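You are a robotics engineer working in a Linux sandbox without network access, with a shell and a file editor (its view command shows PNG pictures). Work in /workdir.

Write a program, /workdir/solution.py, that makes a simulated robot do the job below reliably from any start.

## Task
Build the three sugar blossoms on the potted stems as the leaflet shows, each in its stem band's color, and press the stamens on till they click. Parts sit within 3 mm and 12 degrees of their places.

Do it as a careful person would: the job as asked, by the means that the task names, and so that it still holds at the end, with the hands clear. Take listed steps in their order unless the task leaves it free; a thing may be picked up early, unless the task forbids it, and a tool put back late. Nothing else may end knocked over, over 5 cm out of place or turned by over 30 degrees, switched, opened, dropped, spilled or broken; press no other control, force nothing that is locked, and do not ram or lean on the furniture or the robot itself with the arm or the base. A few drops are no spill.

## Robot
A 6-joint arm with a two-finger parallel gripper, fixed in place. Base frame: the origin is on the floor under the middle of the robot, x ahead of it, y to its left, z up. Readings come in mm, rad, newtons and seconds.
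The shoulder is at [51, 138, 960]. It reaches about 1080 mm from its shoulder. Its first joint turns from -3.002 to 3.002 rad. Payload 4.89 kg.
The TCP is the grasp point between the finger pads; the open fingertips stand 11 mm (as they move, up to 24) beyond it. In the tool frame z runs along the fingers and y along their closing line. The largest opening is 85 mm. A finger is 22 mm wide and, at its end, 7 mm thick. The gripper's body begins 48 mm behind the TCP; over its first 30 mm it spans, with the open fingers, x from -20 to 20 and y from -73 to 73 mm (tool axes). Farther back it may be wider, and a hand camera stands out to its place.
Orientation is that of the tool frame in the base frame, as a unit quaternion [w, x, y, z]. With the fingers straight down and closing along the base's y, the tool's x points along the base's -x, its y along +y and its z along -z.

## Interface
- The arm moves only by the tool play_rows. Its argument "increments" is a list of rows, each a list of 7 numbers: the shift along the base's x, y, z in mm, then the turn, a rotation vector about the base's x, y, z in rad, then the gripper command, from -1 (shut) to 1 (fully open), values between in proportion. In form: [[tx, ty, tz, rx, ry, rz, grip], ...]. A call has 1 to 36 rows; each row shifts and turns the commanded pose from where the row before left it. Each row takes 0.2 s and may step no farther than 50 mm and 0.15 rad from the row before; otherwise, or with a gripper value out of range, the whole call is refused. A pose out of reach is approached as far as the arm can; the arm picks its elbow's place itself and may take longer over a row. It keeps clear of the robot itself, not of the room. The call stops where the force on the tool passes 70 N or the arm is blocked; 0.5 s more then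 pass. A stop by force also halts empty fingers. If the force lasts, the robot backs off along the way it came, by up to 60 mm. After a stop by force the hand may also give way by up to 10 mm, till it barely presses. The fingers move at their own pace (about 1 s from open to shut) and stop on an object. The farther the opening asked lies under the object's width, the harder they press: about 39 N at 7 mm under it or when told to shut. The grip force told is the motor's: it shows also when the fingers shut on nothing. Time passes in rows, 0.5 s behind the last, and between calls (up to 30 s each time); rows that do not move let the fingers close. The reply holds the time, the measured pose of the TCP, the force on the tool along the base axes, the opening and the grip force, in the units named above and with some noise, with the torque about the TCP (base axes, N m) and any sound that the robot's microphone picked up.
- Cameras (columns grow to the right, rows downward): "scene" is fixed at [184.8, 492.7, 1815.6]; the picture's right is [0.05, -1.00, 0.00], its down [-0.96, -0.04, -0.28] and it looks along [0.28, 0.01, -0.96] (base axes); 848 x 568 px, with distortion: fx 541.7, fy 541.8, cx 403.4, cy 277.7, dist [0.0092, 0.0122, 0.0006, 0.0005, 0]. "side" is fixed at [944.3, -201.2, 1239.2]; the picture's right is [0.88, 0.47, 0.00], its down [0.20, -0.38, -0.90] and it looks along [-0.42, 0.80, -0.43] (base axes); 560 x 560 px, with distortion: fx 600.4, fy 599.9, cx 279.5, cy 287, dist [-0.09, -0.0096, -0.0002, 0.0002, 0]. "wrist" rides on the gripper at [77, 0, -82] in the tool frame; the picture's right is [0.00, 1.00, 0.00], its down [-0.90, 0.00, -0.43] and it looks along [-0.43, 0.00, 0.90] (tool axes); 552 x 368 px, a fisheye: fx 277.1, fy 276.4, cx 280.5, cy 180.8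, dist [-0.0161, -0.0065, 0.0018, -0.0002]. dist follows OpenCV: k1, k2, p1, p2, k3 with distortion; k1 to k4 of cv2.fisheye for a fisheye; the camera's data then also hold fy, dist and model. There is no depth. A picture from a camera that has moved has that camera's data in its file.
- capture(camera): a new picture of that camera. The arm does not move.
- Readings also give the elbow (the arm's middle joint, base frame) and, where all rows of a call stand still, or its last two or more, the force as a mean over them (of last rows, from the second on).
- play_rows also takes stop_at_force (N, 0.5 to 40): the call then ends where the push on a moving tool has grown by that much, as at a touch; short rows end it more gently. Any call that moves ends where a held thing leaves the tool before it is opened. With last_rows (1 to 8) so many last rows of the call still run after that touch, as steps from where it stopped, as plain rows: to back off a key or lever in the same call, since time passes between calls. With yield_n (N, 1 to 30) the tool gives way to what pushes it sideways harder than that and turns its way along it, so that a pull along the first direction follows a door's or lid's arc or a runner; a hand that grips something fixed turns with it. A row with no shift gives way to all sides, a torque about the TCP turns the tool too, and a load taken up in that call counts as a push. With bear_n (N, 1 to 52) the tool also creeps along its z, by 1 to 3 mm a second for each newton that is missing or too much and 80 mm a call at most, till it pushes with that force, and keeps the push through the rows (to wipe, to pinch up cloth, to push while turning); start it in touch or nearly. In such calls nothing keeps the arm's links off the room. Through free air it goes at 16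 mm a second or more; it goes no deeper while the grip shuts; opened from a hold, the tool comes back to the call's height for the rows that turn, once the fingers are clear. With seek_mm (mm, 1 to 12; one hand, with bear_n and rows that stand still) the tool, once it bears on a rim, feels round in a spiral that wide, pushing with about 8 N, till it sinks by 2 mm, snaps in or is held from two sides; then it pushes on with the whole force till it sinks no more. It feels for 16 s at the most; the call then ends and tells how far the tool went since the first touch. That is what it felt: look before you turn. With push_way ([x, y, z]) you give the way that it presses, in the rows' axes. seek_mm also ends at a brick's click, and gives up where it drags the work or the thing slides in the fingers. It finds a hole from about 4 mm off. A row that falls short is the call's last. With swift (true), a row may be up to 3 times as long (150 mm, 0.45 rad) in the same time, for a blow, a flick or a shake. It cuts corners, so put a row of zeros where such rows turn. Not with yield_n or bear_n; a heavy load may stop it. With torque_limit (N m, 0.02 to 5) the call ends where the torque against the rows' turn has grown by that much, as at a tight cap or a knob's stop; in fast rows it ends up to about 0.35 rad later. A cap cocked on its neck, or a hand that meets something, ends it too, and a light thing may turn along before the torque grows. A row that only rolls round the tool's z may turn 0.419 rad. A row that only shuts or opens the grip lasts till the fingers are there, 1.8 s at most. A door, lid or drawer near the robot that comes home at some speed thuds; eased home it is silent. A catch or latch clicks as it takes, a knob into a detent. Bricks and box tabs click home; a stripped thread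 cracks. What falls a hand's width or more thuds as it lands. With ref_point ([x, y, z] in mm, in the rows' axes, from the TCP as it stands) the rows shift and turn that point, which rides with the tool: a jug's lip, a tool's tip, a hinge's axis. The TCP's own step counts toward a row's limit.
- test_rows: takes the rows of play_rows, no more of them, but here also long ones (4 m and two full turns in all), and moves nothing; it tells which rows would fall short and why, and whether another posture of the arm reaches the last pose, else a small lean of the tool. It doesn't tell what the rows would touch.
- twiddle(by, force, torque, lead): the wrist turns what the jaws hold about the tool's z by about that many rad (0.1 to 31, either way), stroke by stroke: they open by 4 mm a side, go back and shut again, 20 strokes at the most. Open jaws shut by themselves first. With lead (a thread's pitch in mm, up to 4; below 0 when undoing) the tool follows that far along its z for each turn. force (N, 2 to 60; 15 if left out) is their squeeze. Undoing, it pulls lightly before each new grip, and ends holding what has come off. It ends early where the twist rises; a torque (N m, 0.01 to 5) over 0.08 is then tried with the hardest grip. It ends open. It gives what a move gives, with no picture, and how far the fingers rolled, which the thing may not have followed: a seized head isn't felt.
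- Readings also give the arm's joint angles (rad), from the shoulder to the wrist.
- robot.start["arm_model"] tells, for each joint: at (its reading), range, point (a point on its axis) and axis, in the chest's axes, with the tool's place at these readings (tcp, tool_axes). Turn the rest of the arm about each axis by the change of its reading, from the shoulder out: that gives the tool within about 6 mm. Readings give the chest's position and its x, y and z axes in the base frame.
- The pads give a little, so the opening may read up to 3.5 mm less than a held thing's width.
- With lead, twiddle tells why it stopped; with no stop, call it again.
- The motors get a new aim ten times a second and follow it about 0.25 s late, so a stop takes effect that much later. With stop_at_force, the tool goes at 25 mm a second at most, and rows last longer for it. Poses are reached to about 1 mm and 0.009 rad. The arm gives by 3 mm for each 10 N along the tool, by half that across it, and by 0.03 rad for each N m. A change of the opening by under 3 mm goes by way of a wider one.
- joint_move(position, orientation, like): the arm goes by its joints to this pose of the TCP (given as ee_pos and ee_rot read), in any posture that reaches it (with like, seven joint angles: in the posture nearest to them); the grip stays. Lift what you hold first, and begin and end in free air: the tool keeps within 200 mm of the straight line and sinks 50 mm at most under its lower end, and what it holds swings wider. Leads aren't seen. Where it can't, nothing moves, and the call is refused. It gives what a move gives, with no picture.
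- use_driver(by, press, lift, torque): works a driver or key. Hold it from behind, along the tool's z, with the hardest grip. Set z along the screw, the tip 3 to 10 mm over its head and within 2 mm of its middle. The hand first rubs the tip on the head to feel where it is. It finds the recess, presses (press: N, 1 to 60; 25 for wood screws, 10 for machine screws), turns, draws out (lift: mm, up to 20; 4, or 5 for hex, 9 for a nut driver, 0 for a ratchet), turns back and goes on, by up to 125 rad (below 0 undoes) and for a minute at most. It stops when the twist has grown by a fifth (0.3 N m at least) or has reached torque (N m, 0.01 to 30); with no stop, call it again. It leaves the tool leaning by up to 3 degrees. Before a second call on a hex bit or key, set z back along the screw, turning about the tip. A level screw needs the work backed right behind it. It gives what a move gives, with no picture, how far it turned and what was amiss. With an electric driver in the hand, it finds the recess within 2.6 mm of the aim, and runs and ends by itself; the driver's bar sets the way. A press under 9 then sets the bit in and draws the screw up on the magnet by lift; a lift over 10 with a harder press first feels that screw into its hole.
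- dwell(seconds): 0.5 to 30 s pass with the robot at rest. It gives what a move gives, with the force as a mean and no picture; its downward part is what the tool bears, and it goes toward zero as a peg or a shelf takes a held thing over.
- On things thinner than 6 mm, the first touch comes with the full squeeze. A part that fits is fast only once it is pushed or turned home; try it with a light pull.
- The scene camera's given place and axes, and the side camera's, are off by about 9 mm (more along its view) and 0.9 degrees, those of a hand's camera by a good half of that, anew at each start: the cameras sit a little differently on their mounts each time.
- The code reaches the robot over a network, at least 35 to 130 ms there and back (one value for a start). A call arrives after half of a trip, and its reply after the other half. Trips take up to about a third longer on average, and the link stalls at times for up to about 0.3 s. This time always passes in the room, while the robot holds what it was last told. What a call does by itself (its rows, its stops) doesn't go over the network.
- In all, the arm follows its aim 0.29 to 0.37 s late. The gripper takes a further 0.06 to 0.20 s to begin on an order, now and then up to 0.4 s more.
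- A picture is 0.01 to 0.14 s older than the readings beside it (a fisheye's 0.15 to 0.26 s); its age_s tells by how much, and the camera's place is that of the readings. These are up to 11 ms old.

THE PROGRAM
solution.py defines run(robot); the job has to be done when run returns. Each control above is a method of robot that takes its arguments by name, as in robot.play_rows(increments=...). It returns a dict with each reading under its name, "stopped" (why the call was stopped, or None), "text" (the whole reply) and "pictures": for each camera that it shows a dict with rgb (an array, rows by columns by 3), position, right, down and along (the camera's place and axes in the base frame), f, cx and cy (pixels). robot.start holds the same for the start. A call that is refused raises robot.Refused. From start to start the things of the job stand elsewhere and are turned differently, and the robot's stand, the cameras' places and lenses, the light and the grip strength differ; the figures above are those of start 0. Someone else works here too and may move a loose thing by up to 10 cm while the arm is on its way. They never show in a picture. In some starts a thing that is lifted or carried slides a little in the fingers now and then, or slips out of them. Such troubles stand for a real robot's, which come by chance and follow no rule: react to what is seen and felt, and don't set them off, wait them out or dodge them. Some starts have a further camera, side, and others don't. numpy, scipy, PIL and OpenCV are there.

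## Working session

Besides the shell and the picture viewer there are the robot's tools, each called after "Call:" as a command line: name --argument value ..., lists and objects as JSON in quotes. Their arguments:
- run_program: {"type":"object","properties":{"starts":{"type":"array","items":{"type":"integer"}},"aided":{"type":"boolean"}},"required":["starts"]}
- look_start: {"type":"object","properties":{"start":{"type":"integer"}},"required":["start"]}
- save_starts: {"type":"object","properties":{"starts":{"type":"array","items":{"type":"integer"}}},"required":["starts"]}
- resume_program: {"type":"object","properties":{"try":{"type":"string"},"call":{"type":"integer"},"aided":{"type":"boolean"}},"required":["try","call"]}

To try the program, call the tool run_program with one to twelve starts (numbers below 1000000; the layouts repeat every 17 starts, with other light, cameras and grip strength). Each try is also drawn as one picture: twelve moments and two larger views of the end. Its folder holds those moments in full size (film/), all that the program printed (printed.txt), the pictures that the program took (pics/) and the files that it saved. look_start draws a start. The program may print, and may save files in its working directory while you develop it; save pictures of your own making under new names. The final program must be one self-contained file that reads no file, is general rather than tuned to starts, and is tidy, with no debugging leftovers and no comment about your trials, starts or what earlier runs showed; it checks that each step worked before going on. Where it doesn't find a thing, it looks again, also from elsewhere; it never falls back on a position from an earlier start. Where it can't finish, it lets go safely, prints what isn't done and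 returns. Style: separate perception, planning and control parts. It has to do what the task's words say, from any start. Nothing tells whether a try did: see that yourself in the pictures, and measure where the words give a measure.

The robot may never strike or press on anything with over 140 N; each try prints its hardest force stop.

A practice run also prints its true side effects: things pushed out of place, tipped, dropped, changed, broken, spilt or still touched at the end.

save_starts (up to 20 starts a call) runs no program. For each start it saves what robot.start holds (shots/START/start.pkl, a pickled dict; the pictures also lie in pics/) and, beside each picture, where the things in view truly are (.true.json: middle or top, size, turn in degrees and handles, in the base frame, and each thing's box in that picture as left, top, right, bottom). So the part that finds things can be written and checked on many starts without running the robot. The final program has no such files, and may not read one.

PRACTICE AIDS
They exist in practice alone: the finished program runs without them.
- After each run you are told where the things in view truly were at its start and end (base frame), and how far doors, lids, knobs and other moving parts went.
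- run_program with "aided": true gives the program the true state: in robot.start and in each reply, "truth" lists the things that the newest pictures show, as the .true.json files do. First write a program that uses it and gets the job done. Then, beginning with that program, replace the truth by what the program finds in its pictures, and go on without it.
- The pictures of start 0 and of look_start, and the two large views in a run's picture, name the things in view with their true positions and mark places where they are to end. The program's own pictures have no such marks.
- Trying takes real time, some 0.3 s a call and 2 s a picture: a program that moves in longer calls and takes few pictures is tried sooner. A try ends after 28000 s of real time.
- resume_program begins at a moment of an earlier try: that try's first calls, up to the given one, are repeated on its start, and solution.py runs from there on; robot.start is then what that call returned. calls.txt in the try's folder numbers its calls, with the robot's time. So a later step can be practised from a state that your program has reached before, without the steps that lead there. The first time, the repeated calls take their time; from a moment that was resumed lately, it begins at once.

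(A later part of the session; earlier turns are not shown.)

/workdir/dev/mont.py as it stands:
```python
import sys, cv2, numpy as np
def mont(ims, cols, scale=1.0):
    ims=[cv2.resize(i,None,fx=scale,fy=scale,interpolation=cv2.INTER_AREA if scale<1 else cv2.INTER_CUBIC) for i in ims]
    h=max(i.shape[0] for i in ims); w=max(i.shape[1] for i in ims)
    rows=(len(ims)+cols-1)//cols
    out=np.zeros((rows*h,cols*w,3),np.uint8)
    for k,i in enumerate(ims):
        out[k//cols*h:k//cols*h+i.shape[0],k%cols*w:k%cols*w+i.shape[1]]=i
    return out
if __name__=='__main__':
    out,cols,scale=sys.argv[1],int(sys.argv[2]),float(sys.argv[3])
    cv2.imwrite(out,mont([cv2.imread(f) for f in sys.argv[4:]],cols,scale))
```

```bash
cd /workdir; sed -n 143,183p runs/019_start10/notes.txt | cut -c1-220; echo ......; grep -nE ">>|INJECT|pick |lay |loose |cost" runs/019_start10/notes.txt | awk -F: '$1>540' | cut -c1-200 | grep -v "cover -" | head -70
```

```text
241 t506 pick green calyx True yaw -222.18 pitch 23.90 rel 36.00 26.30 38.30
247 t528 gripped 25.90 9.80 [0.21 0.12 1.01] [ 0.81 -0.27  0.21]
248 t528 held green calyx True edge 0.45 [0.45] [-0.    0.5  -0.   -0.55 -1.18 -0.63]
254 t535 held green calyx False edge 0.48 [0.48 0.48 0.48 0.48 0.48] [-0.22  0.14  0.28 -0.49  0.05 -0.59]
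254 t535 confirm pot edge 0.42 1176.01 colour 0.71 0.89 [512.23 625.65 749.62] -158.01
256 t540 held green calyx False edge 0.28 [0.09 0.09 0.27 0.17 0.28] [ 1.16  0.03 -1.84  0.13 13.   -0.68]
256 t540 stays pot 0.51 539.09 [ 0.13 -0.21 -0.13]
256 t540 spindle 0 edge 0.34 110.49 moved [0.09 0.12 0.17] [0.09 0.08 0.21]
263 t548 probe [-0.03 -0.42 -1.69] [0.57 0.83 2.57]
267 t552 probe [-0.51  0.09 -0.69] [-0.13  0.01  3.69]
268 t553 >> Trying again: the green calyx met the spindle's tip.
273 t561 held green calyx False edge 0.38 [0.38 0.37 0.37 0.24 0.37] [ 0.18  0.09 -0.79  0.06 -1.65  0.73]
273 t561 confirm pot edge 0.41 1232.02 colour 0.70 0.95 [512.29 626.31 749.47] -157.56
275 t565 held green calyx False edge 0.31 [0.31 0.31 0.31 0.26 0.31] [ 0.35 -0.06 -0.89 -0.15 -1.29 -0.35]
275 t565 stays pot 0.51 208.89 [ 0.02 -0.55  0.11]
275 t565 spindle 0 edge 0.33 139.29 moved [-0.01 -0.22  0.26] [0.07 0.08 0.2 ]
281 t572 probe [ 0.76 -0.13 -1.58] [ 0.58 -0.52  0.81]
282 t573 !! play_rows ['stopped in row 4: the held thing left the tool; the commanded pose is now the measured one'] [443.4, 603.4, 956.2] 21.50
282 t573 probe [ 0.26  0.27 -2.78] [1.21 0.23 1.93]
282 t573 >> Trying again: the green calyx is not in the hand.
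285 t577 confirm pot edge 0.43 599.27 colour 0.81 0.90 [511.96 623.97 749.4 ] -160.90
285 t577 part green calyx edge 0.13 95.76 colour 0.13 0.86 moved [ 0.07 -0.98  0.01] -18.93 [0.11 0.08 0.09 0.13 0.12 0.12]
287 t579 confirm pot edge 0.44 1105.03 colour 0.80 0.96 [512.07 624.06 749.27] -160.93
287 t579 part green calyx edge 0.09 193.88 colour 0.19 1.00 moved [ 0.26 -0.73 -0.07] -19.10 [0.08 0.06 0.06 0.08 0.09 0.08]
295 t594 confirm pot edge 0.34 1283.60 colour 0.70 0.97 [511.81 623.95 749.4 ] -160.95
295 t594 candidate green calyx 0.42 [523.58 678.36 780.  ] 0.42 0.40
295 t594 candidate green calyx 0.34 [461.22 654.08 815.4 ] 0.27 0.21
295 t594 candidate green calyx 0.32 [495.93 607.28 788.  ] 0.51 0.46
295 t594 candidate green calyx 0.30 [464.34 678.36 780.  ] 0.27 0.15
295 t594 candidate green calyx 0.29 [487.98 631.35 846.67] 0.50 0.51
295 t594 candidate green calyx 0.29 [495.01 665.75 824.34] 0.36 0.47
295 t594 candidate green calyx 0.27 [444.34 607.14 828.8 ] 0.21 0.10
295 t594 candidate green calyx 0.24 [465.45 628.14 886.87] 0.25 0.20
295 t594 candidate green calyx 0.24 [472.24 642.82 756.  ] 0.27 0.29
295 t594 candidate green calyx 0.23 [444.33 634.55 842.2 ] 0.20 0.14
295 t594 candidate green calyx 0.23 [523.58 619.12 772.  ] 0.56 0.43
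295 t594 candidate green calyx 0.22 [482.37 579.16 927.07] 0.19 0.09
295 t594 candidate green calyx 0.21 [471.12 557.   886.87] 0.18 0.10
296 t598 !! play_rows ['heard: thud'] [463.8, 678.2, 1008.5] 85.40
306 t617 loose green calyx cover -0.27 edge 0.07 [476.5  659.18 766.76] 88.57 [(90, -0.01), (100, -0.03), (100, -0.06), (120, -0.07), (90, -0.07)]
318 t645 loose green calyx cover 0.16 edge 0.10 [456.2  620.23 847.41] 114.66 [(110, 0.15), (120, 0.13), (120, 0.12), (70, 0.12), (90, 0.12)]
......
549:922 t1920 loose white large ring cover 0.40 edge 0.09 [345.06 790.13 763.01] 84.61 [(90, 0.18), (80, 0.18), (90, 0.17), (70, 0.16), (100, 0.16)]
550:934 t1960 loose white large ring cover 0.77 edge 0.04 [266.7  528.48 763.02] 152.63 [(150, 0.08), (150, 0.07), (50, 0.07), (140, 0.07), (40, 0.07)]
551:946 t2001 loose white large ring cover 0.66 edge 0.04 [236.19 556.82 758.71] 43.84 [(150, 0.08), (50, 0.08), (40, 0.08), (60, 0.08), (150, 0.07)]
552:958 t2042 loose white large ring cover 0.69 edge 0.04 [299.31 498.61 765.61] 149.22 [(150, 0.08), (150, 0.07), (50, 0.07), (40, 0.07), (30, 0.07)]
567:967 t2062 loose white large ring cover 0.67 edge 0.13 [ 456.09 1034.64  788.82] 98.45 [(100, 0.26), (90, 0.26), (80, 0.26), (120, 0.23), (10, 0.21)]
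568:978 t2100 loose white large ring cover 0.42 edge 0.09 [344.74 789.77 763.23] 87.11 [(90, 0.19), (90, 0.18), (90, 0.16), (80, 0.15), (130, 0.14)]
569:982 t2111 loose white large ring cover 0.71 edge 0.14 [ 458.6  1029.86  784.58] 83.12 [(80, 0.27), (90, 0.23), (120, 0.15), (80, 0.15), (70, 0.14)]
570:994 t2151 loose white large ring cover 0.27 edge 0.13 [362.32 799.07 749.27] 85.01 [(90, 0.21), (90, 0.2), (90, 0.16), (80, 0.14), (90, 0.13)]
571:994 t2151 grip cost inf
572:994 t2151 pinch cost inf 6879
573:994 t2151 drag cost inf [ 9.32 34.77  0.  ]
574:994 t2151 >> Left for now: the fingers cannot get at the white large ring.
575:994 t2151 grip cost 0.23
576:994 t2151 pick pink large ring True yaw 65.81 pitch 0.00 rel 0.00 54.90 66.90
580:999 t2169 >> Trying again: the pink large ring is not where it was.
585:1019 t2223 loose pink large ring cover 0.82 edge 0.43 [365.79 762.83 772.31] 164.65 [(160, 0.68), (160, 0.67), (20, 0.58), (160, 0.41), (160, 0.35)]
586:1019 t2223 grip cost inf
587:1019 t2223 pinch cost 2.79 4847
588:1019 t2223 pick pink large ring False yaw -56.34 pitch 30.00 rel 134.65 56.47 66.09
590:1028 t2258 INJECT pink large ring 1 23
593:1030 t2263 >> Trying again: the pink large ring is not in the hand.
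603:1053 t2321 loose pink large ring cover 0.79 edge 0.36 [344.79 721.73 765.15] 179.07 [(180, 0.6), (180, 0.55), (0, 0.49), (0, 0.44), (180, 0.36)]
604:1053 t2321 drag cost 0.00 [-18.    31.18   0.  ]
612:1081 t2404 loose pink large ring cover 0.82 edge 0.37 [344.69 721.85 765.16] 178.94 [(180, 0.61), (180, 0.59), (180, 0.57), (0, 0.51), (0, 0.49)]
614:1081 t2404 grip cost inf
615:1081 t2404 pinch cost 4.72 993
616:1081 t2404 pick pink large ring False yaw 46.11 pitch 30.00 rel 148.94 57.04 66.66
619:1091 t2435 laying cost 3.29
620:1091 t2435 lay pink large ring yaw -105.00 pitch -72.00 tilt 76.82 [462.96 488.96 777.22]
622:1093 t2440 >> Trying again: a move was hindered (stopped in row 16: the held thing left the tool; the commanded pose is now the measured one).
623:1093 t2440 >> Trying again: the pink large ring is not in the hand.
633:1116 t2490 loose pink large ring cover 0.48 edge 0.45 [415.22 641.41 756.58] 0.18 [(0, 0.59), (0, 0.58), (180, 0.44), (180, 0.43), (0, 0.34)]
634:1116 t2490 grip cost 11.98
635:1116 t2490 pick pink large ring True yaw -32.05 pitch 24.07 rel 24.00 54.90 66.90
647:1136 t2536 lead [0. 0. 0.] Placing(cost=np.float64(0.0007867042368471448), spin=np.float64(288.0), rise=np.float64(0.8))
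656:1145 t2545 >> Trying again: the pink large ring is not on its stem.
678:1217 t2710 loose pink large ring cover 0.42 edge 0.06 [879.07 457.66 815.35] 141.88 [(140, 0.11), (130, 0.1), (100, 0.1), (140, 0.1), (30, 0.09)]
679:1227 t2729 loose pink large ring cover 0.00 edge 0.04 [606.89 664.67 951.59] 125.28 [(130, 0.04), (20, 0.04), (80, 0.03), (10, 0.03), (70, 0.03)]
680:1238 t2749 loose pink large ring cover 0.01 edge 0.04 [542.12 712.53 952.28] 87.69 [(70, 0.04), (90, 0.04), (150, 0.04), (140, 0.03), (60, 0.03)]
681:1248 t2766 loose pink large ring cover 0.00 edge 0.06 [629.15 642.33 949.37] 119.47 [(120, 0.06), (90, 0.05), (50, 0.04), (40, 0.04), (90, 0.04)]
691:1259 t2795 loose pink large ring cover 0.33 edge 0.07 [953.45 490.51 744.8 ] 83.28 [(80, 0.14), (80, 0.13), (80, 0.12), (150, 0.08), (40, 0.08)]
718:1291 t2884 loose pink large ring cover 0.64 edge 0.08 [912.79 471.47 793.27] 78.63 [(80, 0.16), (80, 0.14), (170, 0.11), (150, 0.1), (70, 0.1)]
719:1295 t2896 loose pink large ring cover 0.20 edge 0.05 [909.38 482.69 784.36] 80.30 [(70, 0.1), (80, 0.1), (80, 0.09), (160, 0.08), (50, 0.08)]
744:1383 t3103 >> Left for now: the pink large ring was not found.
745:1383 t3103 grip cost inf
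746:1383 t3103 pinch cost inf 6879
747:1383 t3103 drag cost inf [ 9.32 34.77  0.  ]
748:1383 t3103 >> Left for now: the fingers cannot get at the white large ring.
770:1456 t3279 loose pink large ring cover 0.41 edge 0.05 [879.31 455.96 815.4 ] 133.95 [(130, 0.11), (100, 0.1), (140, 0.1), (30, 0.09), (130, 0.09)]
771:1466 t3298 loose pink large ring cover 0.00 edge 0.04 [609.44 673.   943.57] 31.03 [(120, 0.04), (30, 0.04), (20, 0.03), (60, 0.03), (70, 0.03)]
772:1477 t3317 loose pink large ring cover 0.01 edge 0.04 [542.25 713.3  951.18] 87.71 [(70, 0.04), (50, 0.04), (100, 0.04), (90, 0.04), (80, 0.03)]
773:1487 t3335 loose pink large ring cover 0.00 edge 0.05 [627.97 641.03 949.6 ] 38.11 [(150, 0.05), (10, 0.05), (40, 0.05), (90, 0.05), (100, 0.04)]
782:1498 t3364 loose pink large ring cover 0.33 edge 0.08 [952.61 491.24 752.55] 94.22 [(90, 0.16), (80, 0.13), (70, 0.12), (160, 0.11), (140, 0.1)]
809:1530 t3454 loose pink large ring cover 0.64 edge 0.08 [914.26 469.34 793.76] 78.64 [(80, 0.15), (70, 0.13), (170, 0.12), (160, 0.11), (70, 0.11)]
810:1534 t3465 loose pink large ring cover 0.22 edge 0.07 [911.76 486.19 771.93] 80.86 [(80, 0.13), (80, 0.1), (90, 0.09), (50, 0.09), (150, 0.08)]
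837:1622 t3672 >> Left for now: the pink large ring was not found.
838:1623 t3675 >> Not done on the purple stem: calyx, large ring, small ring, stamen.
839:1623 t3675 >> Not done on the pink stem: large ring, small ring, stamen.
840:1623 t3675 >> Not done on the white stem: large ring, small ring, stamen.
```

```bash
cd /workdir; cat src/27_loose.py; cat src/15_things.py
```

```text
def paint(view, points, width):
    """A mask of the pixels round the points; width is in mm."""
    mask = np.zeros(view.rgb.shape[:2], np.float32)
    pixels = view.project(points)
    seen = view.shows(pixels, 0)
    if not seen.any():
        return mask
    mask[pixels[seen, 1].astype(int), pixels[seen, 0].astype(int)] = 1
    size = int(width * view.focal[0] / np.median(np.linalg.norm(points[seen] - view.eye, axis=1))) // 2 * 2 + 3
    return cv2.dilate(mask, np.ones((size, size)))


def unexplained(view, colour, known):
    """A mask of the pixels that show neither the hand nor one of the known (colour, points) of this colour."""
    mask = view.clear_part()
    for other, points in known:
        if other == colour:
            mask = mask * (1 - paint(view, points, 4 if len(points) < 1000 else 10))
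    return mask


def colour_in_space(views, known, colour, points, blur):
    """How well all the views that see each point agree that it has the colour, and how many see it."""
    total = count = np.zeros(points.shape[:-1])
    for view in views:
        sigma = blur * view.focal[0] / np.linalg.norm(points.reshape(-1, 3).mean(axis=0) - view.eye)
        image = cv2.GaussianBlur(view.likeness(colour) * unexplained(view, colour, known), (0, 0), sigma)
        pixels = view.project(points)
        seen = view.shows(pixels) * sample(view.clear_part(), pixels)
        total, count = total + seen * np.log(sample(image, pixels) + 0.06), count + seen
    return np.maximum(np.exp(total / np.maximum(count, 1e-3)) - 0.06, 0) * (count > 0.5), count


def spot_loose(part, now, at_first, points):
    """Those of the points that show the part's colour and did not at first, the likeliest first.

    now and at_first each hold views and the things known in them.
    """
    blur = min(radius_of(part.kind) / 3, 6)
    (colour, count), (before, _) = (colour_in_space(*sight, part.colour, points, blur) for sight in (now, at_first))
    scores, points = ((colour - before) * np.clip(count - 1, 0, 1.5)).ravel(), points.reshape(-1, 3)
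    places, least = [], 0.05
    while len(places) < 4 and scores.max() > least:
        peak = np.argmax(scores)
        distances = np.linalg.norm((points - points[peak]) * (1, 1, 0.4), axis=1)
        note("candidate", part, scores.max(), points[peak], colour.flat[peak], before.ravel()[distances < 20].max())
        if before.ravel()[distances < 20].max() < 0.6 * colour.flat[peak]:
            places.append(points[peak])
            least = max(least, scores[peak] / 4)
        scores[distances < 12 + radius_of(part.kind)] = 0
    return places


def all_attitudes(kind):
    """Turns that cover every way that a part may lie; a stamen rests on its side or on an end."""
    tilts, spins = (3, [0]) if kind is STAMEN else (9, np.arange(0, kind.period, 18))
    return [turn("ZYZ", [way, tilt, spin - way]) for tilt in np.linspace(0, 180, tilts) for spin in spins
            for way in np.linspace(0, 360, int(15 * np.sin(np.radians(tilt))) + 1, endpoint=False)]


def match_silhouettes(part, views, known, place):
    """For each attitude, the pose near a place in which the part best covers its colour, with a score up to 1."""
    size = radius_of(part.kind)
    cell, reach = size / 14, 0.6 * size + 6
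    body = part_solid(part.kind, round(cell * 0.8, 1)) - middle_of(part.kind)
    shifts = grid(-reach * np.ones(3), reach * np.ones(3), cell)
    slack = int(1.8 * reach / cell) + 1
    patches = []
    for view in views:
        across = unit(np.cross(place - view.eye, view.pose[:3, 0]))
        axes = np.array([across, unit(np.cross(place - view.eye, across))])
        pixels = view.project(place + cell * np.mgrid[-slack - 15:slack + 16, -slack - 15:slack + 16].transpose(1, 2, 0) @ axes)
        worth = (np.minimum(2 * view.likeness(part.colour), 1) - 0.4) * unexplained(view, part.colour, known)
        patches.append((axes, sample(worth, pixels), tuple(np.round(shifts @ axes.T / cell + slack).astype(int).T)))
    matches = []
    for attitude in all_attitudes(part.kind):
        total, area = 0, 0
        for axes, patch, cells in patches:
            mask = np.zeros((31, 31), np.float32)
            mask[tuple(np.round(body @ (axes @ attitude).T / cell + 15).astype(int).T)] = 1
            total, area = total + cv2.matchTemplate(patch, mask, cv2.TM_CCORR)[cells], area + mask.sum()
        pose = make_pose(place + shifts[np.argmax(total)] - attitude @ middle_of(part.kind), attitude)
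        matches.append((total.max(), total.max() / (0.6 * area), pose))
    return [match[1:] for match in sorted(matches, key=lambda match: -match[0])]


def fit_loose(part, views, known, obstacles, place):
    """How well the views show a part that lies anyhow near a place, and its pose."""
    starts = []
    for cover, pose in match_silhouettes(part, views, known, place):
        alike = [other for _, other in starts if other[:3, 2] @ pose[:3, 2] > 0.6]
        if len(alike) < 5 and len(starts) < 16:
            starts.append((cover, pose))
    fits = []
    for cover, pose in starts:
        turns = UP[None] if part.kind is STAMEN else pose[:3, :3].T
        twists = np.r_[np.eye(6)[:3], np.c_[np.cross(turns, -pose[:3, :3] @ middle_of(part.kind)), turns]]
        search = np.r_[1.5, 1.5, 2.5, 0.2, 0.2, 0.17][:len(twists)]
        for share in (1, 0.4):
            fit = fit_edges(part.shape, pose, views, Freedom(twists, share * search, 2 * search), obstacles)
            pose = fit.pose
        fits.append((fit.score + min(0.3 * cover, fit.score), cover, fit))
    score, cover, fit = max(fits, key=lambda entry: entry[0])
    note("loose", part, "cover", cover, "edge", fit.score, carry(fit.pose, middle_of(part.kind)), tilt_of(fit.pose),
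         sorted({(round(tilt_of(f.pose) / 10) * 10, round(float(w), 2)) for w, _, f in fits}, key=lambda x: -x[1])[:5])
    return score, fit.pose

DESK_HEIGHT = 750.0
POST_HEIGHT = 25.0          # the parts wait on pins, this far above the desk
BORE = 2.5
SPINDLE = 37.0              # from a stem's collar to its tip
COLLARS = np.array([[76.1, 0.0, 144.2], [0.0, 20.0, 164.2], [-76.1, 0.0, 134.2]])     # in the pot's frame
BOWL = upright((0, 4, 0))
RIM_HEIGHT, SOIL_HEIGHT = 64.7, 60.0
STALKS = np.array([[(10, 2, 60), (34, 0, 81), (53, 0, 93), (68, 0, 104), (76, 0, 118)],
                   [(0, 8, 60), (0, 8, 94), (0, 13, 113), (0, 17, 132), (0, 19, 141)],
                   [(-10, 3, 60), (-34, 0, 78), (-54, 0, 88), (-70, 0, 97), (-76, 0, 109)]], float)
BOARD_BOX = np.array([(-134.0, -74.0, 0.0), (134.0, 91.0, 8.5)])
LEAFLET_SIZE = (420.0, 300.0)
DESK_EDGE, CLUTTER = -150.0, 140.0      # from the boards' row: where the desk ends, and where other things may stand
PETAL_COLOURS = ("purple", "pink", "white")

LEAF = [(2.2, 5.3, 1.5), (6.0, 8.0, 2.5), (9.0, 12.0, 3.5), (10.6, 18.0, 4.3), (9.4, 24.0, 4.6),
        (6.1, 30.0, 4.8), (2.9, 34.0, 4.9), (0.0, 37.3, 5.1)]
SEPAL = [(2.3, 6.5, 8.8), (3.7, 7.5, 9.6), (4.7, 9.5, 10.5), (3.7, 11.5, 10.9), (2.2, 13.0, 11.1), (0.0, 14.4, 11.3)]
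LARGE_PETAL = [(14.2, 19.6, 10.6), (13.6, 21.7, 11.0), (12.6, 23.8, 11.7), (11.2, 25.3, 12.1), (9.6, 26.4, 12.4),
               (7.9, 27.5, 12.7), (6.0, 28.3, 12.8), (4.0, 28.6, 12.8), (2.0, 28.2, 12.4), (0.0, 27.3, 12.0)]
SMALL_PETAL = [(10.8, 14.8, 10.9), (10.3, 16.6, 11.8), (9.6, 18.0, 12.5), (8.4, 19.0, 12.8), (7.2, 19.8, 13.1),
               (5.9, 20.5, 13.3), (4.5, 21.0, 13.4), (3.0, 21.0, 13.2), (1.4, 20.7, 12.8), (0.0, 20.2, 12.3)]

# A part's frame has its origin under the hub. Built as the leaflet shows, its axes are the pot's.
# period: its symmetry; seat: its height above the collar. It is gripped along its y: span is its
# extent there, level the height at which the pads touch and depth how far the fingertips pass that.
# righting: the tilt from which it still falls upright; faintest: the least edge score at which it counts as seen.
Kind = namedtuple("Kind", "name period seat span level depth righting faintest")
LEAVES = Kind("leaf pair", 180.0, 0.8, (-37.0, 37.0), 5.0, 12.0, 70.0, 0.28)
CALYX = Kind("calyx", 72.0, 6.8, (-11.8, 14.5), 11.3, 9.0, 25.0, 0.17)
LARGE_RING = Kind("large ring", 72.0, 17.5, (-26.7, 28.2), 12.8, 12.0, 90.0, 0.17)
SMALL_RING = Kind("small ring", 72.0, 23.5, (-20.6, 19.9), 13.3, 8.0, 90.0, 0.12)
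STAMEN = Kind("stamen", 360.0 / 7, 29.5, (-6.3, 6.3), 10.0, 3.5, 25.0, 0.13)
STEPS = (LEAVES, CALYX, LARGE_RING, SMALL_RING, STAMEN)

# The pins of the two boards: kind, x, y.
BOARDS = {
    "board of greens": [(LEAVES, x, 42) for x in (-90, 0, 90)] + [(CALYX, x, -42) for x in (-112.5, -67.5, -22.5)]
                       + [(STAMEN, x, -42) for x in (22.5, 67.5, 112.5)],
    "board of petals": [(LARGE_RING, x, 42) for x in (-90, 0, 90)] + [(SMALL_RING, x, -42) for x in (-90, 0, 90)],
}


@functools.lru_cache(maxsize=None)
def part_shape(kind, colour):
    if kind is LEAVES:
        beside = [(x, y, 4) for x in (-19, 19) for y in (-18, 18)] + [(0, -46, 4), (0, 46, 4)]
        return hub(5.6, 5.2, colour).add(blade_ring(LEAF, 2, (0, 12, 2.5), colour, 24)).add_spots(beside, colour, -1)
    if kind is CALYX:
        shape = hub(6.8, 10.4, colour).add(blade_ring(SEPAL, 5, (0, 8, 8.5), colour, 8))
        return shape.add_spots(circle(21, 10, 8), colour, -1)
    if kind is STAMEN:
        shape = Shape().add_tube(-0.4, 11, 5.8, colour).add_rim(5.8, -0.4, colour).add_rim(2, -0.4, colour, hole=True)
        return shape.add_spots(circle(2.5, 8, 5), colour).add_spots(circle(17, 8, 6), colour, -1)
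    petal, first, radius = (LARGE_PETAL, 0, 29) if kind is LARGE_RING else (SMALL_PETAL, 180, 21.5)
    shape = hub(5.7, 5.4, "pale" if colour == "white" else colour)
    return shape.add(blade_ring(petal, 5, (0, 0, 1.0), colour, 12, first)).add_spots(circle(radius + 8, 12, 10), colour, -1)


def stem_shape(colour):
    """Band, collar and spindle, with the origin on top of the collar."""
    shape = Shape().add_tube(-21.7, -2.8, 4.7, colour).add_rim(4.7, -21.7, colour)
    shape.add_tube(-2.8, 0, 5.7, "green").add_rim(5.7, 0, "green").add_rim(5.7, -2.8, "green")
    shape.add_tube(0, 33, 1.75, "green").add_tube(33, 36, 1.75, "green", 1.1).add_rim(1.1, 36, "green")
    shape.add_spots([(0, 0, z) for z in (-20, -17, -14, -11)], colour)
    return shape.add_spots([(0, 0, z) for z in (-1, 6, 14, 22, 30)], "green")


def bowl_shape():
    shape = Shape().add_rim(50, RIM_HEIGHT, "white").add_rim(45, RIM_HEIGHT, "white", hole=True)
    shape.add_strip(circle(38, 0, 20), circle(49, RIM_HEIGHT - 1, 20))
    shape.add_spots(np.r_[circle(15, SOIL_HEIGHT, 4), circle(31, SOIL_HEIGHT, 10)], "soil")
    shape.add_spots(circle(47.5, RIM_HEIGHT, 10), "white").add_spots(circle(64, SOIL_HEIGHT, 10), "soil", -1)
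    return shape.add_spots(circle(28, SOIL_HEIGHT, 5), "white", -1)


def pot_shape(colours):
    shape = Shape().add(bowl_shape(), BOWL)
    for collar, colour in zip(COLLARS, colours):
        shape.add(stem_shape(colour), upright(collar))
    return shape


def grid(low, high, step):
    axes = [np.linspace(a, b, int((b - a) / step) + 2) if b > a else [a] for a, b in zip(low, high)]
    return np.stack(np.meshgrid(*axes), axis=-1).reshape(-1, 3)


@functools.lru_cache(maxsize=None)
def part_solid(kind, cell=3.0):
    shape = Shape().add(part_shape(kind, "green"))
    if kind is STAMEN:
        shape.add_tube(15.5, 17.5, 5.8, "yellow")
    return shape.cloud(cell)


def middle_of(kind):
    points = part_solid(kind)
    return np.array([0, 0, (points[:, 2].min() + points[:, 2].max()) / 2])


def radius_of(kind):
    return np.linalg.norm(part_solid(kind) - middle_of(kind), axis=1).max()


def pot_solid():
    """Points on the pot and its stems, to keep the hand off."""
    wall = [circle(38 + 12 * z / RIM_HEIGHT, z, 56) for z in np.linspace(0, RIM_HEIGHT, 11)] + [circle(45, RIM_HEIGHT, 56)]
    bowl = carry(BOWL, np.concatenate(wall + [circle(radius, SOIL_HEIGHT, radius) for radius in range(6, 45, 6)]))
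    stalks = [resample(stalk, 24) + offset for stalk in STALKS for offset in 2.5 * np.r_[np.eye(3), -np.eye(3)]]
    stems = [collar + circle(4.7 if z < 0 else 1.8, z, 6) for collar in COLLARS for z in np.linspace(-24, SPINDLE, 16)]
    return np.concatenate([bowl] + stalks + stems)


def board_solid(pins):
    top = grid((*BOARD_BOX[0, :2], BOARD_BOX[1, 2]), BOARD_BOX[1], 7)
    posts = [circle(4.5 if z <= POST_HEIGHT else 1.5, z, 6) + (x, y, 0) for _, x, y in pins for z in (13, 19, 25, 29)]
    return np.concatenate([top] + posts)


def finger_reach(opening):
    """How far the fingertips stand beyond the TCP."""
    return np.sqrt(57.0 ** 2 - (opening / 2 - 5.5) ** 2) - 33.0


def finger_boxes(opening):
    """Both fingers as boxes (low corner, high corner) in the tool's frame."""
    inner, tip = opening / 2, finger_reach(opening)
    side = np.array([[(-11, inner, tip - 38), (11, inner + 7.5, tip)],
                     [(-8, inner + 1, tip - 50), (8, inner + 14, tip - 9)],
                     [(-14, min(inner, 14), tip - 100), (14, inner + 28, tip - 44)]])
    return np.r_[side, np.sort(side * [1, -1, 1], axis=1)]


# Palm, wrist and camera.
HAND_BOXES = np.array([[(-20, -73, -78), (20, 73, -48)], [(-45, -55, -250), (45, 55, -78)],
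                       [(40, -24, -130), (104, 24, -72)]], float)


def finger_faces(opening):
    shape = Shape()
    for low, high in finger_boxes(opening):
        shape.add_box(low, high)
    return shape.faces
```

```bash
cd /workdir; cat src/25_find.py
```

```text
def planar(search, turn_search, height_doubt=0.05):
    """The freedom of a thing that stands upright."""
    spin = np.radians(turn_search)
    return Freedom(np.eye(6)[[0, 1, 2, 5]], [search, search, 0, spin], [search, search, height_doubt, spin + 1e-4])


def colour_score(shape, pose, views, obstacles=NO_FACES):
    """How much better the shape's spots show its colours than its gaps do, and what share of them is seen."""
    points, signs, colours = carry(pose, shape.spots[:, :3]), shape.spots[:, 3], np.array(shape.spot_colours)
    sums, counts = np.zeros(len(points)), np.zeros(len(points))
    for view in views:
        seen, pixels = view.sees(points, np.r_[carry(pose, shape.faces), obstacles], 8.0), view.project(points)
        for colour in set(colours[seen]):
            chosen = seen & (colours == colour)
            sums[chosen] += sample(view.likeness(colour), pixels[None, chosen])[0]
        counts += seen
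    spot, gap = (sums[signs == sign].sum() / max(counts[signs == sign].sum(), 1) for sign in (1, -1))
    return spot - gap, np.mean(counts[signs > 0] > 0)


def find_by_colour(shape, views, centre, radius, step, yaws):
    """The upright pose within radius of centre, with one of the yaws, at which the shape's colours fit best."""
    spots = shape.spots
    weights = spots[:, 3] / np.where(spots[:, 3] > 0, np.sum(spots[:, 3] > 0), np.sum(spots[:, 3] < 0))
    inner, border = int(radius / step), int(np.linalg.norm(spots[:, :2], axis=1).max() / step) + 2
    axis = step * np.arange(-inner - border, inner + border + 1)
    plane = np.stack(np.meshgrid(axis, axis, [0.0], indexing="ij"), axis=-1)[:, :, 0] + centre
    levels = 6 * np.round(spots[:, 2] / 6)
    maps = {}
    for level in set(levels):
        pixels = [view.project(plane + level * UP) for view in views]
        seen = [view.shows(at) * sample(view.clear_part(), at) for view, at in zip(views, pixels)]
        for colour in set(itertools.compress(shape.spot_colours, levels == level)):
            total = sum(sample(view.likeness(colour), at) * mask for view, at, mask in zip(views, pixels, seen))
            maps[colour, level] = cv2.GaussianBlur(total / np.maximum(sum(seen), 1), (0, 0), 0.7)
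    best, size = (-np.inf, None), 2 * inner + 1
    for yaw in yaws:
        cells = border + np.round(spots[:, :3] @ turn("z", yaw).T / step).astype(int)
        total = sum(np.float32(weight) * maps[colour, level][i:i + size, j:j + size]
                    for weight, colour, level, (i, j, _) in zip(weights, shape.spot_colours, levels, cells))
        i, j = np.unravel_index(np.argmax(total), total.shape)
        if total[i, j] > best[0]:
            best = total[i, j], upright(plane[border + i, border + j], yaw)
    return best


def find_upright(shape, views, guess, radius, spin):
    """Searches by colour within radius and spin of a guess, first coarsely and then finely."""
    _, pose = find_by_colour(shape, views, guess[:3, 3], radius, 4.0, yaw_of(guess) + np.arange(-spin, spin, 4.0))
    return find_by_colour(shape, views, pose[:3, 3], 8, 1.5, yaw_of(pose) + np.arange(-5, 5.1, 1.0))


def read_colours(shapes_by_colour, poses, views):
    """Gives each of three things another of the three petal colours."""
    scores = [{colour: colour_score(shapes_by_colour(colour), pose, views)[0] for colour in PETAL_COLOURS}
              for pose in poses]
    return max(itertools.permutations(PETAL_COLOURS),
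               key=lambda colours: sum(score[colour] for score, colour in zip(scores, colours)))


def key_points(view):
    grey = np.log(view.rgb.mean(axis=-1) + 8)
    grey = np.clip(128 + 170 * (grey - cv2.GaussianBlur(grey, (0, 0), 12)), 0, 255).astype(np.uint8)
    mask = cv2.erode((view.clear_part() > 0.9).astype(np.uint8), np.ones((13, 13)))
    points, marks = cv2.SIFT_create(1500, contrastThreshold=0.02, enable_precise_upscale=True).detectAndCompute(grey, mask)
    if len(points) < 2:
        return None
    return view.local_rays([point.pt for point in points]), np.sqrt(marks / marks.sum(axis=1, keepdims=True))


Matches = namedtuple("Matches", "views rays")


def match_views(views):
    """Pairs of views that show the same small mark, and the rays to it in the two cameras' frames."""
    found = [key_points(view) for view in views]
    pairs, rays = [], []
    for i, j in itertools.combinations([index for index, points in enumerate(found) if points], 2):
        for near, far in cv2.BFMatcher().knnMatch(found[i][1], found[j][1], k=2):
            if near.distance < 0.75 * far.distance:
                pairs.append((i, j))
                rays.append((found[i][0][near.queryIdx], found[j][0][near.trainIdx]))
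    return Matches(np.array(pairs, int).reshape(-1, 2), np.array(rays).reshape(-1, 2, 3))


def matched_rays(matches, poses):
    """For cameras at these poses: the first camera's place, the way to the second, and both rays."""
    first, second = poses[matches.views[:, 0]], poses[matches.views[:, 1]]
    a, b = (np.einsum("nij,nj->ni", pose[:, :3, :3], matches.rays[:, side]) for side, pose in enumerate((first, second)))
    return first[:, :3, 3], second[:, :3, 3] - first[:, :3, 3], a, b


def calibrate_mount(views, matches):
    """How the hand camera really sits relative to its given pose, or None if the matches do not tell."""
    given = np.array([view.given_pose for view in views])

    def epipolar_errors(twist):
        _, baseline, a, b = matched_rays(matches, given @ twisted(np.eye(4), twist))
        planes = np.cross(unit(baseline), a), np.cross(unit(baseline), b)
        return views[0].focal[0] * np.sum(planes[0] * b, axis=1) / np.sqrt(np.sum(np.square(planes), axis=(0, 2)) + 1e-9)

    twist, usual = np.zeros(6), np.array([4, 4, 4, 0.01, 0.01, 0.01])
    for limit, scale in ((15, 2.0), (3, 0.5), (1.2, 0.3)):
        good = np.abs(epipolar_errors(twist)) < limit
        twist = least_squares(lambda x: np.r_[epipolar_errors(x)[good], 0.2 * x / usual], twist,
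                              loss="cauchy", f_scale=scale, x_scale=usual).x
    return twisted(np.eye(4), twist) if good.sum() >= 80 and np.all(np.abs(twist) < 6 * usual) else None


def find_leaflet(views, matches):
    """Points that cover the leaflet: the slanted plane on which most of the raised marks lie."""
    eye, baseline, a, b = matched_rays(matches, np.array([view.pose for view in views]))
    normal = np.cross(a, b)
    parallax = np.linalg.norm(normal, axis=1)
    along = np.sum(np.cross(baseline, b) * normal, axis=1) / np.maximum(parallax, 1e-6) ** 2
    points = eye + along[:, None] * a
    points = points[(parallax > 0.15) & (np.abs(np.sum(baseline * unit(normal), axis=1)) < 0.003 * along)
                    & (points[:, 2] > DESK_HEIGHT + 20)]
    if len(points) < 30:
        return np.zeros((0, 3))
    trios = points[np.random.default_rng(0).integers(len(points), size=(300, 3))]
    normals = unit(np.cross(trios[:, 1] - trios[:, 0], trios[:, 2] - trios[:, 0]))
    near = np.abs(points @ normals.T - np.sum(normals * trios[:, 0], axis=1)) < 2.5
    points = points[near[:, np.argmax(near.sum(axis=0) * (np.abs(np.abs(normals[:, 2]) - 0.5) < 0.3))]]
    middle = points.mean(axis=0)
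    normal = np.linalg.svd(points - middle, full_matrices=False)[2][2]
    across = unit(np.cross(UP, normal * np.sign(normal[2])))
    upward = np.cross(normal * np.sign(normal[2]), across)
    sheet = make_pose(middle - upward * (middle[2] - DESK_HEIGHT) / upward[2], np.c_[across, upward, np.cross(across, upward)])
    left, right = np.percentile(carry(inverse(sheet), points)[:, 0], [0.5, 99.5])
    width, height = LEAFLET_SIZE
    return carry(sheet, grid((min(right - width + 10, left), 0, 0), (max(left + width - 10, right), height, 0), 10))


def colour_cast(views, leaflet):
    """The tint of light and camera, from the leaflet's paper."""
    tints = [sample(view.chroma(), view.project(leaflet[None, view.sees(leaflet)]))[0]
             for view in views if view.sees(leaflet).any()]
    return np.clip(np.median(np.concatenate(tints), axis=0) - PAPER, -0.2, 0.2) if tints else np.zeros(2)


class Part:
    """A sugar part.

    local is its pose on its stand, or in the base frame while it has none. While that is not known either,
    way holds the place at which it was lost, or the ends of that stretch.
    """

    def __init__(self, kind, colour, stand, local):
        self.kind, self.colour, self.stand, self.local = kind, colour, stand, local
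        self.way = None

    def __str__(self):
        return f"{self.colour} {self.kind.name}"

    @property
    def shape(self):
        return part_shape(self.kind, self.colour)

    @property
    def pose(self):
        return self.stand.pose @ self.local if self.stand else self.local

    def put(self, stand, pose):
        self.stand, self.local = stand, inverse(stand.pose) @ pose if stand else pose

    def lose(self, *way):
        self.stand, self.local, self.way = None, None, np.array(way)


class Stand:
    """A loose thing that carries parts: the pot or a board."""

    def __init__(self, name, body, solid):
        self.name, self.body, self.solid, self.pose = name, body, solid, None


class Scene:
    """What is known of the pot, the boards and the parts."""

    def __init__(self):
        self.pot = Stand("pot", pot_shape(["petal"] * 3), pot_solid())
        self.bands = None
        self.boards = [Stand(name, Shape(), board_solid(pins)) for name, pins in BOARDS.items()]
        self.leaflet = np.zeros((0, 3))
        plain = {LEAVES: "green", CALYX: "green", STAMEN: "yellow"}
        self.parts = [Part(kind, plain.get(kind, "petal"), board, upright((x, y, POST_HEIGHT)))
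                      for board in self.boards for kind, x, y in BOARDS[board.name]]

    def parts_on(self, stand, but=None):
        return [part for part in self.parts if part.stand is stand and part is not but]

    def shape_of(self, stand, but=None):
        shape = Shape().add(stand.body)
        for part in self.parts_on(stand, but):
            shape.add(part.shape, part.local, gaps=stand is not self.pot)
        return shape

    def solid(self, but=None):
        """Points on all that the hand has to keep off."""
        stands = [carry(stand.pose, stand.solid) for stand in [self.pot] + self.boards]
        parts = [carry(part.pose, part_solid(part.kind)) for part in self.parts if part is not but and part.local is not None]
        return np.concatenate(stands + parts + [self.leaflet])

    def faces_near(self, place):
        """The faces of the parts that may hide something at a place."""
        return np.concatenate([NO_FACES] + [carry(part.pose, part.shape.faces) for part in self.parts
                                            if part.local is not None and np.linalg.norm(part.pose[:3, 3] - place) < 80])

    def coloured(self):
        """The things whose places are known, as (colour, points)."""
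        things = [(part.colour, carry(part.pose, part_solid(part.kind))) for part in self.parts if part.local is not None]
        pot = carry(self.pot.pose, self.pot.solid)
        stems = pot[:, 2] > DESK_HEIGHT + 100
        things += [(colour, np.r_[pot[stems], self.leaflet]) for colour in ("green", "yellow") + PETAL_COLOURS]
        return things + [("white", pot[~stems])]

    def resting_places(self, centre, radius):
        """Rows of points where a part may have come to rest: low down round a centre, and on the pot."""
        low = grid(centre + (-radius, -radius, 6), centre + (radius, radius, 6), 4)
        low = low[carry(inverse(self.workplace()), low)[:, 1] > DESK_EDGE] + np.arange(0, 33, 8)[:, None, None] * UP
        high = carry(self.pot.pose, grid((-105, -45, 66), (105, 50, 200), 4.5))
        points = np.r_[low.reshape(-1, 3), high[np.linalg.norm(high[:, :2] - centre[:2], axis=1) < radius]]
        return points[:len(points) // 100 * 100].reshape(-1, 100, 3)

    def workplace(self):
        """A frame on the desk between the boards, with x along their row and y away from the desk's edge."""
        first, second = (board.pose for board in self.boards)
        row = first[:3, 3] - second[:3, 3]
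        return upright((first[:3, 3] + second[:3, 3]) / 2, bearing(row * np.sign(row @ first[:3, 0])))

    def collar(self, stem):
        return self.pot.pose @ upright(COLLARS[stem])

    def seat(self, kind, stem):
        return self.collar(stem) @ upright(kind.seat * UP)

    def discover(self, stand, views, guess, radius, spin=180):
        """Searches for a stand round a guess; tells whether it was found."""
        score, pose = find_upright(self.shape_of(stand), views, guess, radius, spin)
        note("discover", stand.name, score, pose[:3, 3], yaw_of(pose))
        return score > 0.22 and self.confirm(stand, views, pose, 0.17)

    def confirm(self, stand, views, pose, least=0.22):
        """Fits a stand near a pose and keeps the fit if both its edges and its colours agree with the views."""
        shape = self.shape_of(stand)
        if not len(shape.edges):
            return False
        fit = fit_edges(shape, pose, views, planar(4, 3, 1.0 if stand.pose is None else 0.05))
        score, share = colour_score(shape, fit.pose, views)
        note("confirm", stand.name, "edge", fit.score, fit.seen, "colour", score, share, fit.pose[:3, 3], yaw_of(fit.pose))
        if fit.score < least or score < 0.35 or (share < 0.15 and fit.seen < 100):
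            return False
        stand.pose = fit.pose
        return True

    def stays(self, stand, view):
        """Whether a close view shows a stand where it was."""
        fit = fit_edges(self.shape_of(stand), stand.pose, [view], planar(3, 2))
        note("stays", stand.name, fit.score, fit.seen, twist_between(stand.pose, fit.pose)[[0, 1, 5]] * [1, 1, 57])
        return fit.score > 0.14

    def track(self, stand, views):
        """Follows a stand that may have been moved, in views from all round. A board is known by the parts left on it."""
        if stand is self.pot:
            return self.discover(stand, views, stand.pose, 140) or self.confirm(stand, views, stand.pose, 0.17)
        return (self.confirm(stand, views, stand.pose, 0.17)
                or len(self.parts_on(stand)) > 1 and self.discover(stand, views, stand.pose, 140, spin=72))

    def read_band_colours(self, views):
        self.bands = read_colours(stem_shape, [self.collar(stem) for stem in range(3)], views)
        self.pot.body = pot_shape(self.bands)

    def read_ring_colours(self, views):
        for kind in (LARGE_RING, SMALL_RING):
            rings = [part for part in self.parts if part.kind is kind]
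            colours = read_colours(functools.partial(part_shape, kind), [ring.pose for ring in rings], views)
            for ring, colour in zip(rings, colours):
                ring.colour = colour

    def measure_part(self, part, views, height_search=0.0):
        """Fits an upright part at any spin; returns the fit, or None if the views do not show it there."""
        others = carry(part.stand.pose, self.shape_of(part.stand, but=part).faces) if part.stand else NO_FACES
        spins = [0.0] if part.kind is STAMEN else np.arange(0, part.kind.period, 12.0 if part.kind.period < 90 else 20.0)
        search = [2.5, 2.5, height_search, 0 if part.kind is STAMEN else np.radians(10)]
        freedom = Freedom(np.eye(6)[[0, 1, 2, 5]], search, [2, 2, 0.3 + height_search, 1e-4 + 2 * search[3]])
        start = upright(part.pose[:3, 3], yaw_of(part.pose))
        fits = [fit_edges(part.shape, start @ upright((0, 0, 0), wrap(spin, part.kind.period)), views, freedom, others)
                for spin in spins]
        fit = max(fits, key=lambda fit: fit.score)
        score, share = colour_score(part.shape, fit.pose, views, others)
        note("part", part, "edge", fit.score, fit.seen, "colour", score, share, "moved", fit.pose[:3, 3] - start[:3, 3],
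             wrap(yaw_of(fit.pose) - yaw_of(start), part.kind.period), np.array([f.score for f in fits]))
        return fit if fit.score > part.kind.faintest and (score > 0.25 or part.stand is self.pot) else None

    def spin_error(self, part):
        return abs(wrap(yaw_of(part.pose) - yaw_of(self.pot.pose), part.kind.period)) * (part.kind is not STAMEN)

    def measure_spindle(self, stem, views):
        """The collar's pose, from that stem's own outline."""
        parts = Shape()
        for part in self.parts_on(self.pot):
            parts.add(part.shape, part.pose)
        collar = self.collar(stem)
        fit = fit_edges(stem_shape(self.bands[stem]), collar, views,
                        Freedom(np.eye(6)[:3], [1.5, 1.5, 0], [0.7, 0.7, 0.3]), parts.faces)
        note("spindle", stem, "edge", fit.score, fit.seen, "moved", fit.pose[:3, 3] - collar[:3, 3], fit.spread)
        return fit.pose


def measure_held(part, held, view, fresh):
    """Fits a held part's pose in the tool's frame, from a view in that frame.

    One camera cannot tell a shift across the pads from one along them. A part that was just gripped is
    as high as it stood; later it moves by sliding down.
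    """
    down = unit(-held[:3, 2] * (1, 0, 1))
    twists = np.r_[np.eye(6)[:1], [np.r_[down, 0, 0, 0]], np.eye(6)[[1, 4, 3, 5]]]
    search = [2.5, 0, 0.8, 0, 0, 0] if fresh else [0, 2, 0, 0.15, 0, 0]
    doubt = [1.5, 0.15, 0.6, 0.04, 0.02, 0.05] if fresh else [0.15, 2, 0.3, 0.08, 0.02, 0.05]
    count = 3 if part.kind is STAMEN else 6
    fits = [fit_edges(part.shape, shifted(held, slide * down), [view], Freedom(twists[:count], search[:count], doubt[:count]))
            for slide in ([0] if fresh else [0, 4, 8, 12, -4])]
    fit = max(fits, key=lambda fit: fit.score * (1.25 if fit is fits[0] else 1))
    note("held", part, fresh, "edge", fit.score, np.array([f.score for f in fits]), twist_between(held, fit.pose) * [1, 1, 1, 57, 57, 57])
    return fit
```

```bash
cd /workdir; sed -n 634,657p runs/019_start10/notes.txt | cut -c1-220; cat dev/lib.py | head -80; cat dev/shim.py; ls runs/019_start10/pics | wc -l
```

```text
1116 t2490 grip cost 11.98
1116 t2490 pick pink large ring True yaw -32.05 pitch 24.07 rel 24.00 54.90 66.90
1122 t2516 gripped 55.00 9.50 [0.09 0.09 0.16] [0.53 0.06 0.2 ]
1123 t2516 held pink large ring True edge 0.19 [0.19] [-0.16 -0.    0.01 -0.15  0.11 -0.79]
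1129 t2525 held pink large ring False edge 0.11 [0.05 0.11 0.09 0.06 0.05] [ 2.36  0.21  5.14 -2.23  6.16 -0.08]
1129 t2525 confirm pot edge 0.26 1526.72 colour 0.67 0.89 [512.3  624.55 749.54] -160.85
1131 t2528 held pink large ring False edge 0.12 [0.12 0.06 0.03 0.04 0.11] [-0.01  0.07 -0.04 -1.4   1.58 -0.69]
1131 t2528 stays pot 0.27 830.77 [ 0.05 -0.18 -0.08]
1131 t2528 spindle 1 edge 0.36 190.86 moved [-0.08 -0.41  0.32] [0.06 0.07 0.13]
1133 t2531 probe [-0.16  0.02 -1.75] [-0.11  0.11 -0.09]
1134 t2533 probe [-0.06 -0.08 -3.85] [0.27 0.17 0.11]
1135 t2534 probe [-0.06  0.02 -5.55] [-0.14  0.28 -0.1 ]
1136 t2536 probe [-0.26  0.02 -6.35] [-0.21 -0.31 -0.19]
1136 t2536 lead [0. 0. 0.] Placing(cost=np.float64(0.0007867042368471448), spin=np.float64(288.0), rise=np.float64(0.8))
1137 t2537 !! play_rows ["stopped in row 4: the force on the tool changed by as much as was asked; the commanded pose now lies on the row's line, as far along as the tool got"] [511.0, 599.4, 975.7] 54.60
1137 t2537 lowered [ 0.04  0.12 14.45] [0.5 1.8 0.3] stopped in row 4: the force on the tool changed by as much as was asked; the commanded pose now lies on the row's line, as far along as the tool got
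1138 t2537 stays pot 0.25 825.53 [ 0.17 -0.08 -0.05]
1139 t2539 !! play_rows ['heard: thud'] [511.1, 600.0, 975.3] 60.80
1143 t2543 confirm pot edge 0.22 618.38 colour 0.47 0.61 [512.32 623.95 749.51] -160.78
1143 t2543 part pink large ring edge 0.04 146.64 colour 0.00 0.96 moved [0.11 1.13 0.  ] 28.73 [0.03 0.03 0.04 0.04 0.02 0.03]
1145 t2545 confirm pot edge 0.22 1276.53 colour 0.50 0.78 [512.29 624.24 749.55] -160.73
1145 t2545 part pink large ring edge 0.03 293.01 colour -0.01 1.00 moved [0.37 1.51 0.  ] 31.47 [0.02 0.02 0.03 0.03 0.02 0.02]
1145 t2545 >> Trying again: the pink large ring is not on its stem.
1147 t2547 confirm pot edge 0.26 716.61 colour 0.67 0.69 [512.11 624.2  749.54] -160.77
import glob,pickle,sys,time,json
sys.path.insert(0,'/workdir/dev')
for _f in sorted(glob.glob('/workdir/src/*.py')): exec(compile(open(_f).read(),_f,'exec'))
from mont import mont
np.set_printoptions(precision=2,suppress=True,linewidth=200)
def _fmt(a):
    if isinstance(a,np.ndarray): return np.array2string(a,precision=2,suppress_small=True,max_line_width=300)
    if isinstance(a,(float,np.floating)): return '%.2f'%a
    return str(a)
def note(*a): print(*map(_fmt,a))
NOM=make_pose((76.9,0.06,-81.6),turn("ZX",[90,-25.485]))
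def V(path,x=None):
    p=pickle.load(open(path,'rb')); v=View(p); v.opening=p.get('width',85); v.tool=v.given_pose@inverse(NOM); v.obstacles=carry(v.tool,finger_faces(v.opening))
    if x is not None: v.pose=v.given_pose@twisted(np.eye(4),x)
    return v
def draw(v,items,centre=None,half=60,zoom=4,obst=NO_FACES):
    c=v.project(np.array(centre if centre is not None else items[0][1][:3,3]+[0,0,5.]))
    x0,y0=np.round(c-half).astype(int)
    im=cv2.copyMakeBorder(v.rgb,300,300,300,300,cv2.BORDER_CONSTANT)[max(y0+300,0):y0+300+2*half,max(x0+300,0):x0+300+2*half]
    if im.shape[:2]!=(2*half,2*half): return np.zeros((2*half*zoom,2*half*zoom,3),np.uint8)
    im=(np.clip(im/max(np.percentile(im,99),20),0,1)**0.7*255).astype(np.uint8)[:,:,::-1]
    im=cv2.resize(im,None,fx=zoom,fy=zoom,interpolation=cv2.INTER_CUBIC)
    for sh,pose in items:
        pr=probe_edges(v,sh,pose,obst,3)
        if pr is None: continue
        votes,off=edge_match(pr,np.zeros(len(pr.points)),0.7)
        for p,w in zip(pr.pixels,votes):
            q=((p-[x0,y0]+.5)*zoom-.5)*16
            cv2.circle(im,(int(q[0]),int(q[1])),14,(0,int(255*min(1,w*2.5)),255),-1,cv2.LINE_AA,4)
    return im
def fat(r):
    r=dict(r)
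    if r.get('pictures'): r['pictures']={k:dict(p,rgb=cv2.imdecode(p['rgb'],1)) for k,p in r['pictures'].items()}
    return r
import re as _re
class Run:
    def __init__(s,name):
        s.L=pickle.load(open(f'/workdir/runs/{name}/log.pkl','rb')); s.notes=open(f'/workdir/runs/{name}/notes.txt').read()
        m=_re.findall(r'mount \[(.*?)\]',s.notes); s.corr=twisted(np.eye(4),np.array(m[-1].split(),float)/[1,1,1,1e3,1e3,1e3]) if m else np.eye(4)
    def reading(s,i): return next(r for n,k,r in s.L[i::-1] if n!='capture')
    def view(s,i,cam='wrist'):
        v=View(fat(s.L[i][2])['pictures'][cam]); v.opening=s.reading(i)['grip_width']; v.tool=v.given_pose@inverse(NOM)
        v.obstacles=carry(v.tool,finger_faces(v.opening)); v.pose=v.given_pose@s.corr; return v
    def on_tool(s,i):
        v=s.view(i); return v.placed(NOM@s.corr,finger_faces(v.opening))
    def truth(s,i): return s.L[i][2].get('truth',[])
    def captures(s): return [i for i,c in enumerate(s.L) if c[0]=='capture']
def sheet(ims,cols,path):
    h=max(i.shape[0] for i in ims); w=max(i.shape[1] for i in ims)
    ims=[cv2.copyMakeBorder(i,0,h-i.shape[0],0,w-i.shape[1],cv2.BORDER_CONSTANT) for i in ims]
    ims+=[np.zeros_like(ims[0])]*(-len(ims)%cols)
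    cv2.imwrite(path,np.vstack([np.hstack(ims[k:k+cols]) for k in range(0,len(ims),cols)]))
def true_scene(i):
    s=pickle.load(open(f'/workdir/shots/{i}/start.pkl','rb')); R=Reach(s)
    t=json.load(open(glob.glob(f'/workdir/shots/{i}/pics/*scene.true.json')[0])); t=t if isinstance(t,list) else t['things']
    sc=Scene(); pot=t[0]; sc.pot.pose=upright((*pot['centre'][:2],750),pot['yaw'])@upright((0,3.5,0))@upright((0,-3.5,0))
    lv=[x for x in t if x['name']=='leaf pair']; lr=[x for x in t if x['name'].startswith('large')]
    for b,xs in zip(sc.boards,(lv,lr)):
        b.pose=upright((*np.mean([x['centre'] for x in xs],axis=0)[:2],750),xs[0]['yaw'])@upright((0,-42,0))
    sc.bands=PETAL_COLOURS
    return sc,R
KINDS={'leaf pair':LEAVES,'calyx':CALYX,'large petal ring':LARGE_RING,'small petal ring':SMALL_RING,'stamen':STAMEN}
CENTRE={LEAVES:(0,0,3),CALYX:(0,1.35,6),LARGE_RING:(0,0.75,7),SMALL_RING:(0,-0.35,7),STAMEN:(0,0,9)}


# ---- development logging ----
import pickle as _pk, time as _time
_LOG=[]; _OUT=open('notes.txt','w'); _T=[0.0]; _MAX=[1800]
def _fmt(a):
    if isinstance(a,np.ndarray): return np.array2string(a,precision=2,suppress_small=True,max_line_width=300)
    if isinstance(a,(float,np.floating)): return '%.2f'%a
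    return str(a)
def note(*a):
    _OUT.write('%d t%.0f '%(len(_LOG)-1,_T[0])+' '.join(map(_fmt,a))+'\n'); _OUT.flush()
_print=print; _SAID=set()
def print(*a):
    note('>>',*a)
    t=re.sub(r'\(.*','',str(a[0]))
    if 'is on the' not in t and 'not in the hand' not in t and 'blossom is built' not in t and t not in _SAID: _SAID.add(t); _print(str(a[0])[:130])
_SKIP=('time_s','ee_pos','ee_rot','wrist_force','moment','grip_width','gripper_force','joint angles','elbow','chest position','chest axes',"joints allow a turn about the tool's z of",'mean force','taken','stops so far')
def _slim(r):
    r=dict(r)
    if r.get('pictures'): r['pictures']={k:dict(p,rgb=cv2.imencode('.png',p['rgb'])[1]) for k,p in r['pictures'].items()}
    return r
class _Spy:
    def __init__(s,r): s.r=r; s.start=r.start; s.Refused=r.Refused; _LOG.append(('start',{},_slim(r.start)))
    def __getattr__(s,n):
        def f(**k):
            if len(_LOG)>_MAX[0]: raise KeyboardInterrupt
            r=getattr(s.r,n)(**k); _LOG.append((n,k,_slim(r))); _T[0]=r.get('time_s',_T[0])
            x=[l for l in r['text'].split('\n') if l.split(':')[0] not in _SKIP and l.strip()]
            if n!='capture' and x: note('!!',n,x,r.get('ee_pos'),r.get('grip_width'))
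            return r
        return f
_run=run
def run(robot):
    t=_time.time()
    try: _run(_Spy(robot))
    except KeyboardInterrupt: _print('DEV ABORT')
    except Exception:
        import traceback; _t=traceback.format_exc(); note(_t); _print('CRASH',_t[-400:])
    finally:
        _pk.dump(_LOG,open('log.pkl','wb')); _print('real %.0f s, cpu %.0f s, %d pictures'%(_time.time()-t,_time.process_time(),sum(c[0]=='capture' for c in _LOG)))
1034
```

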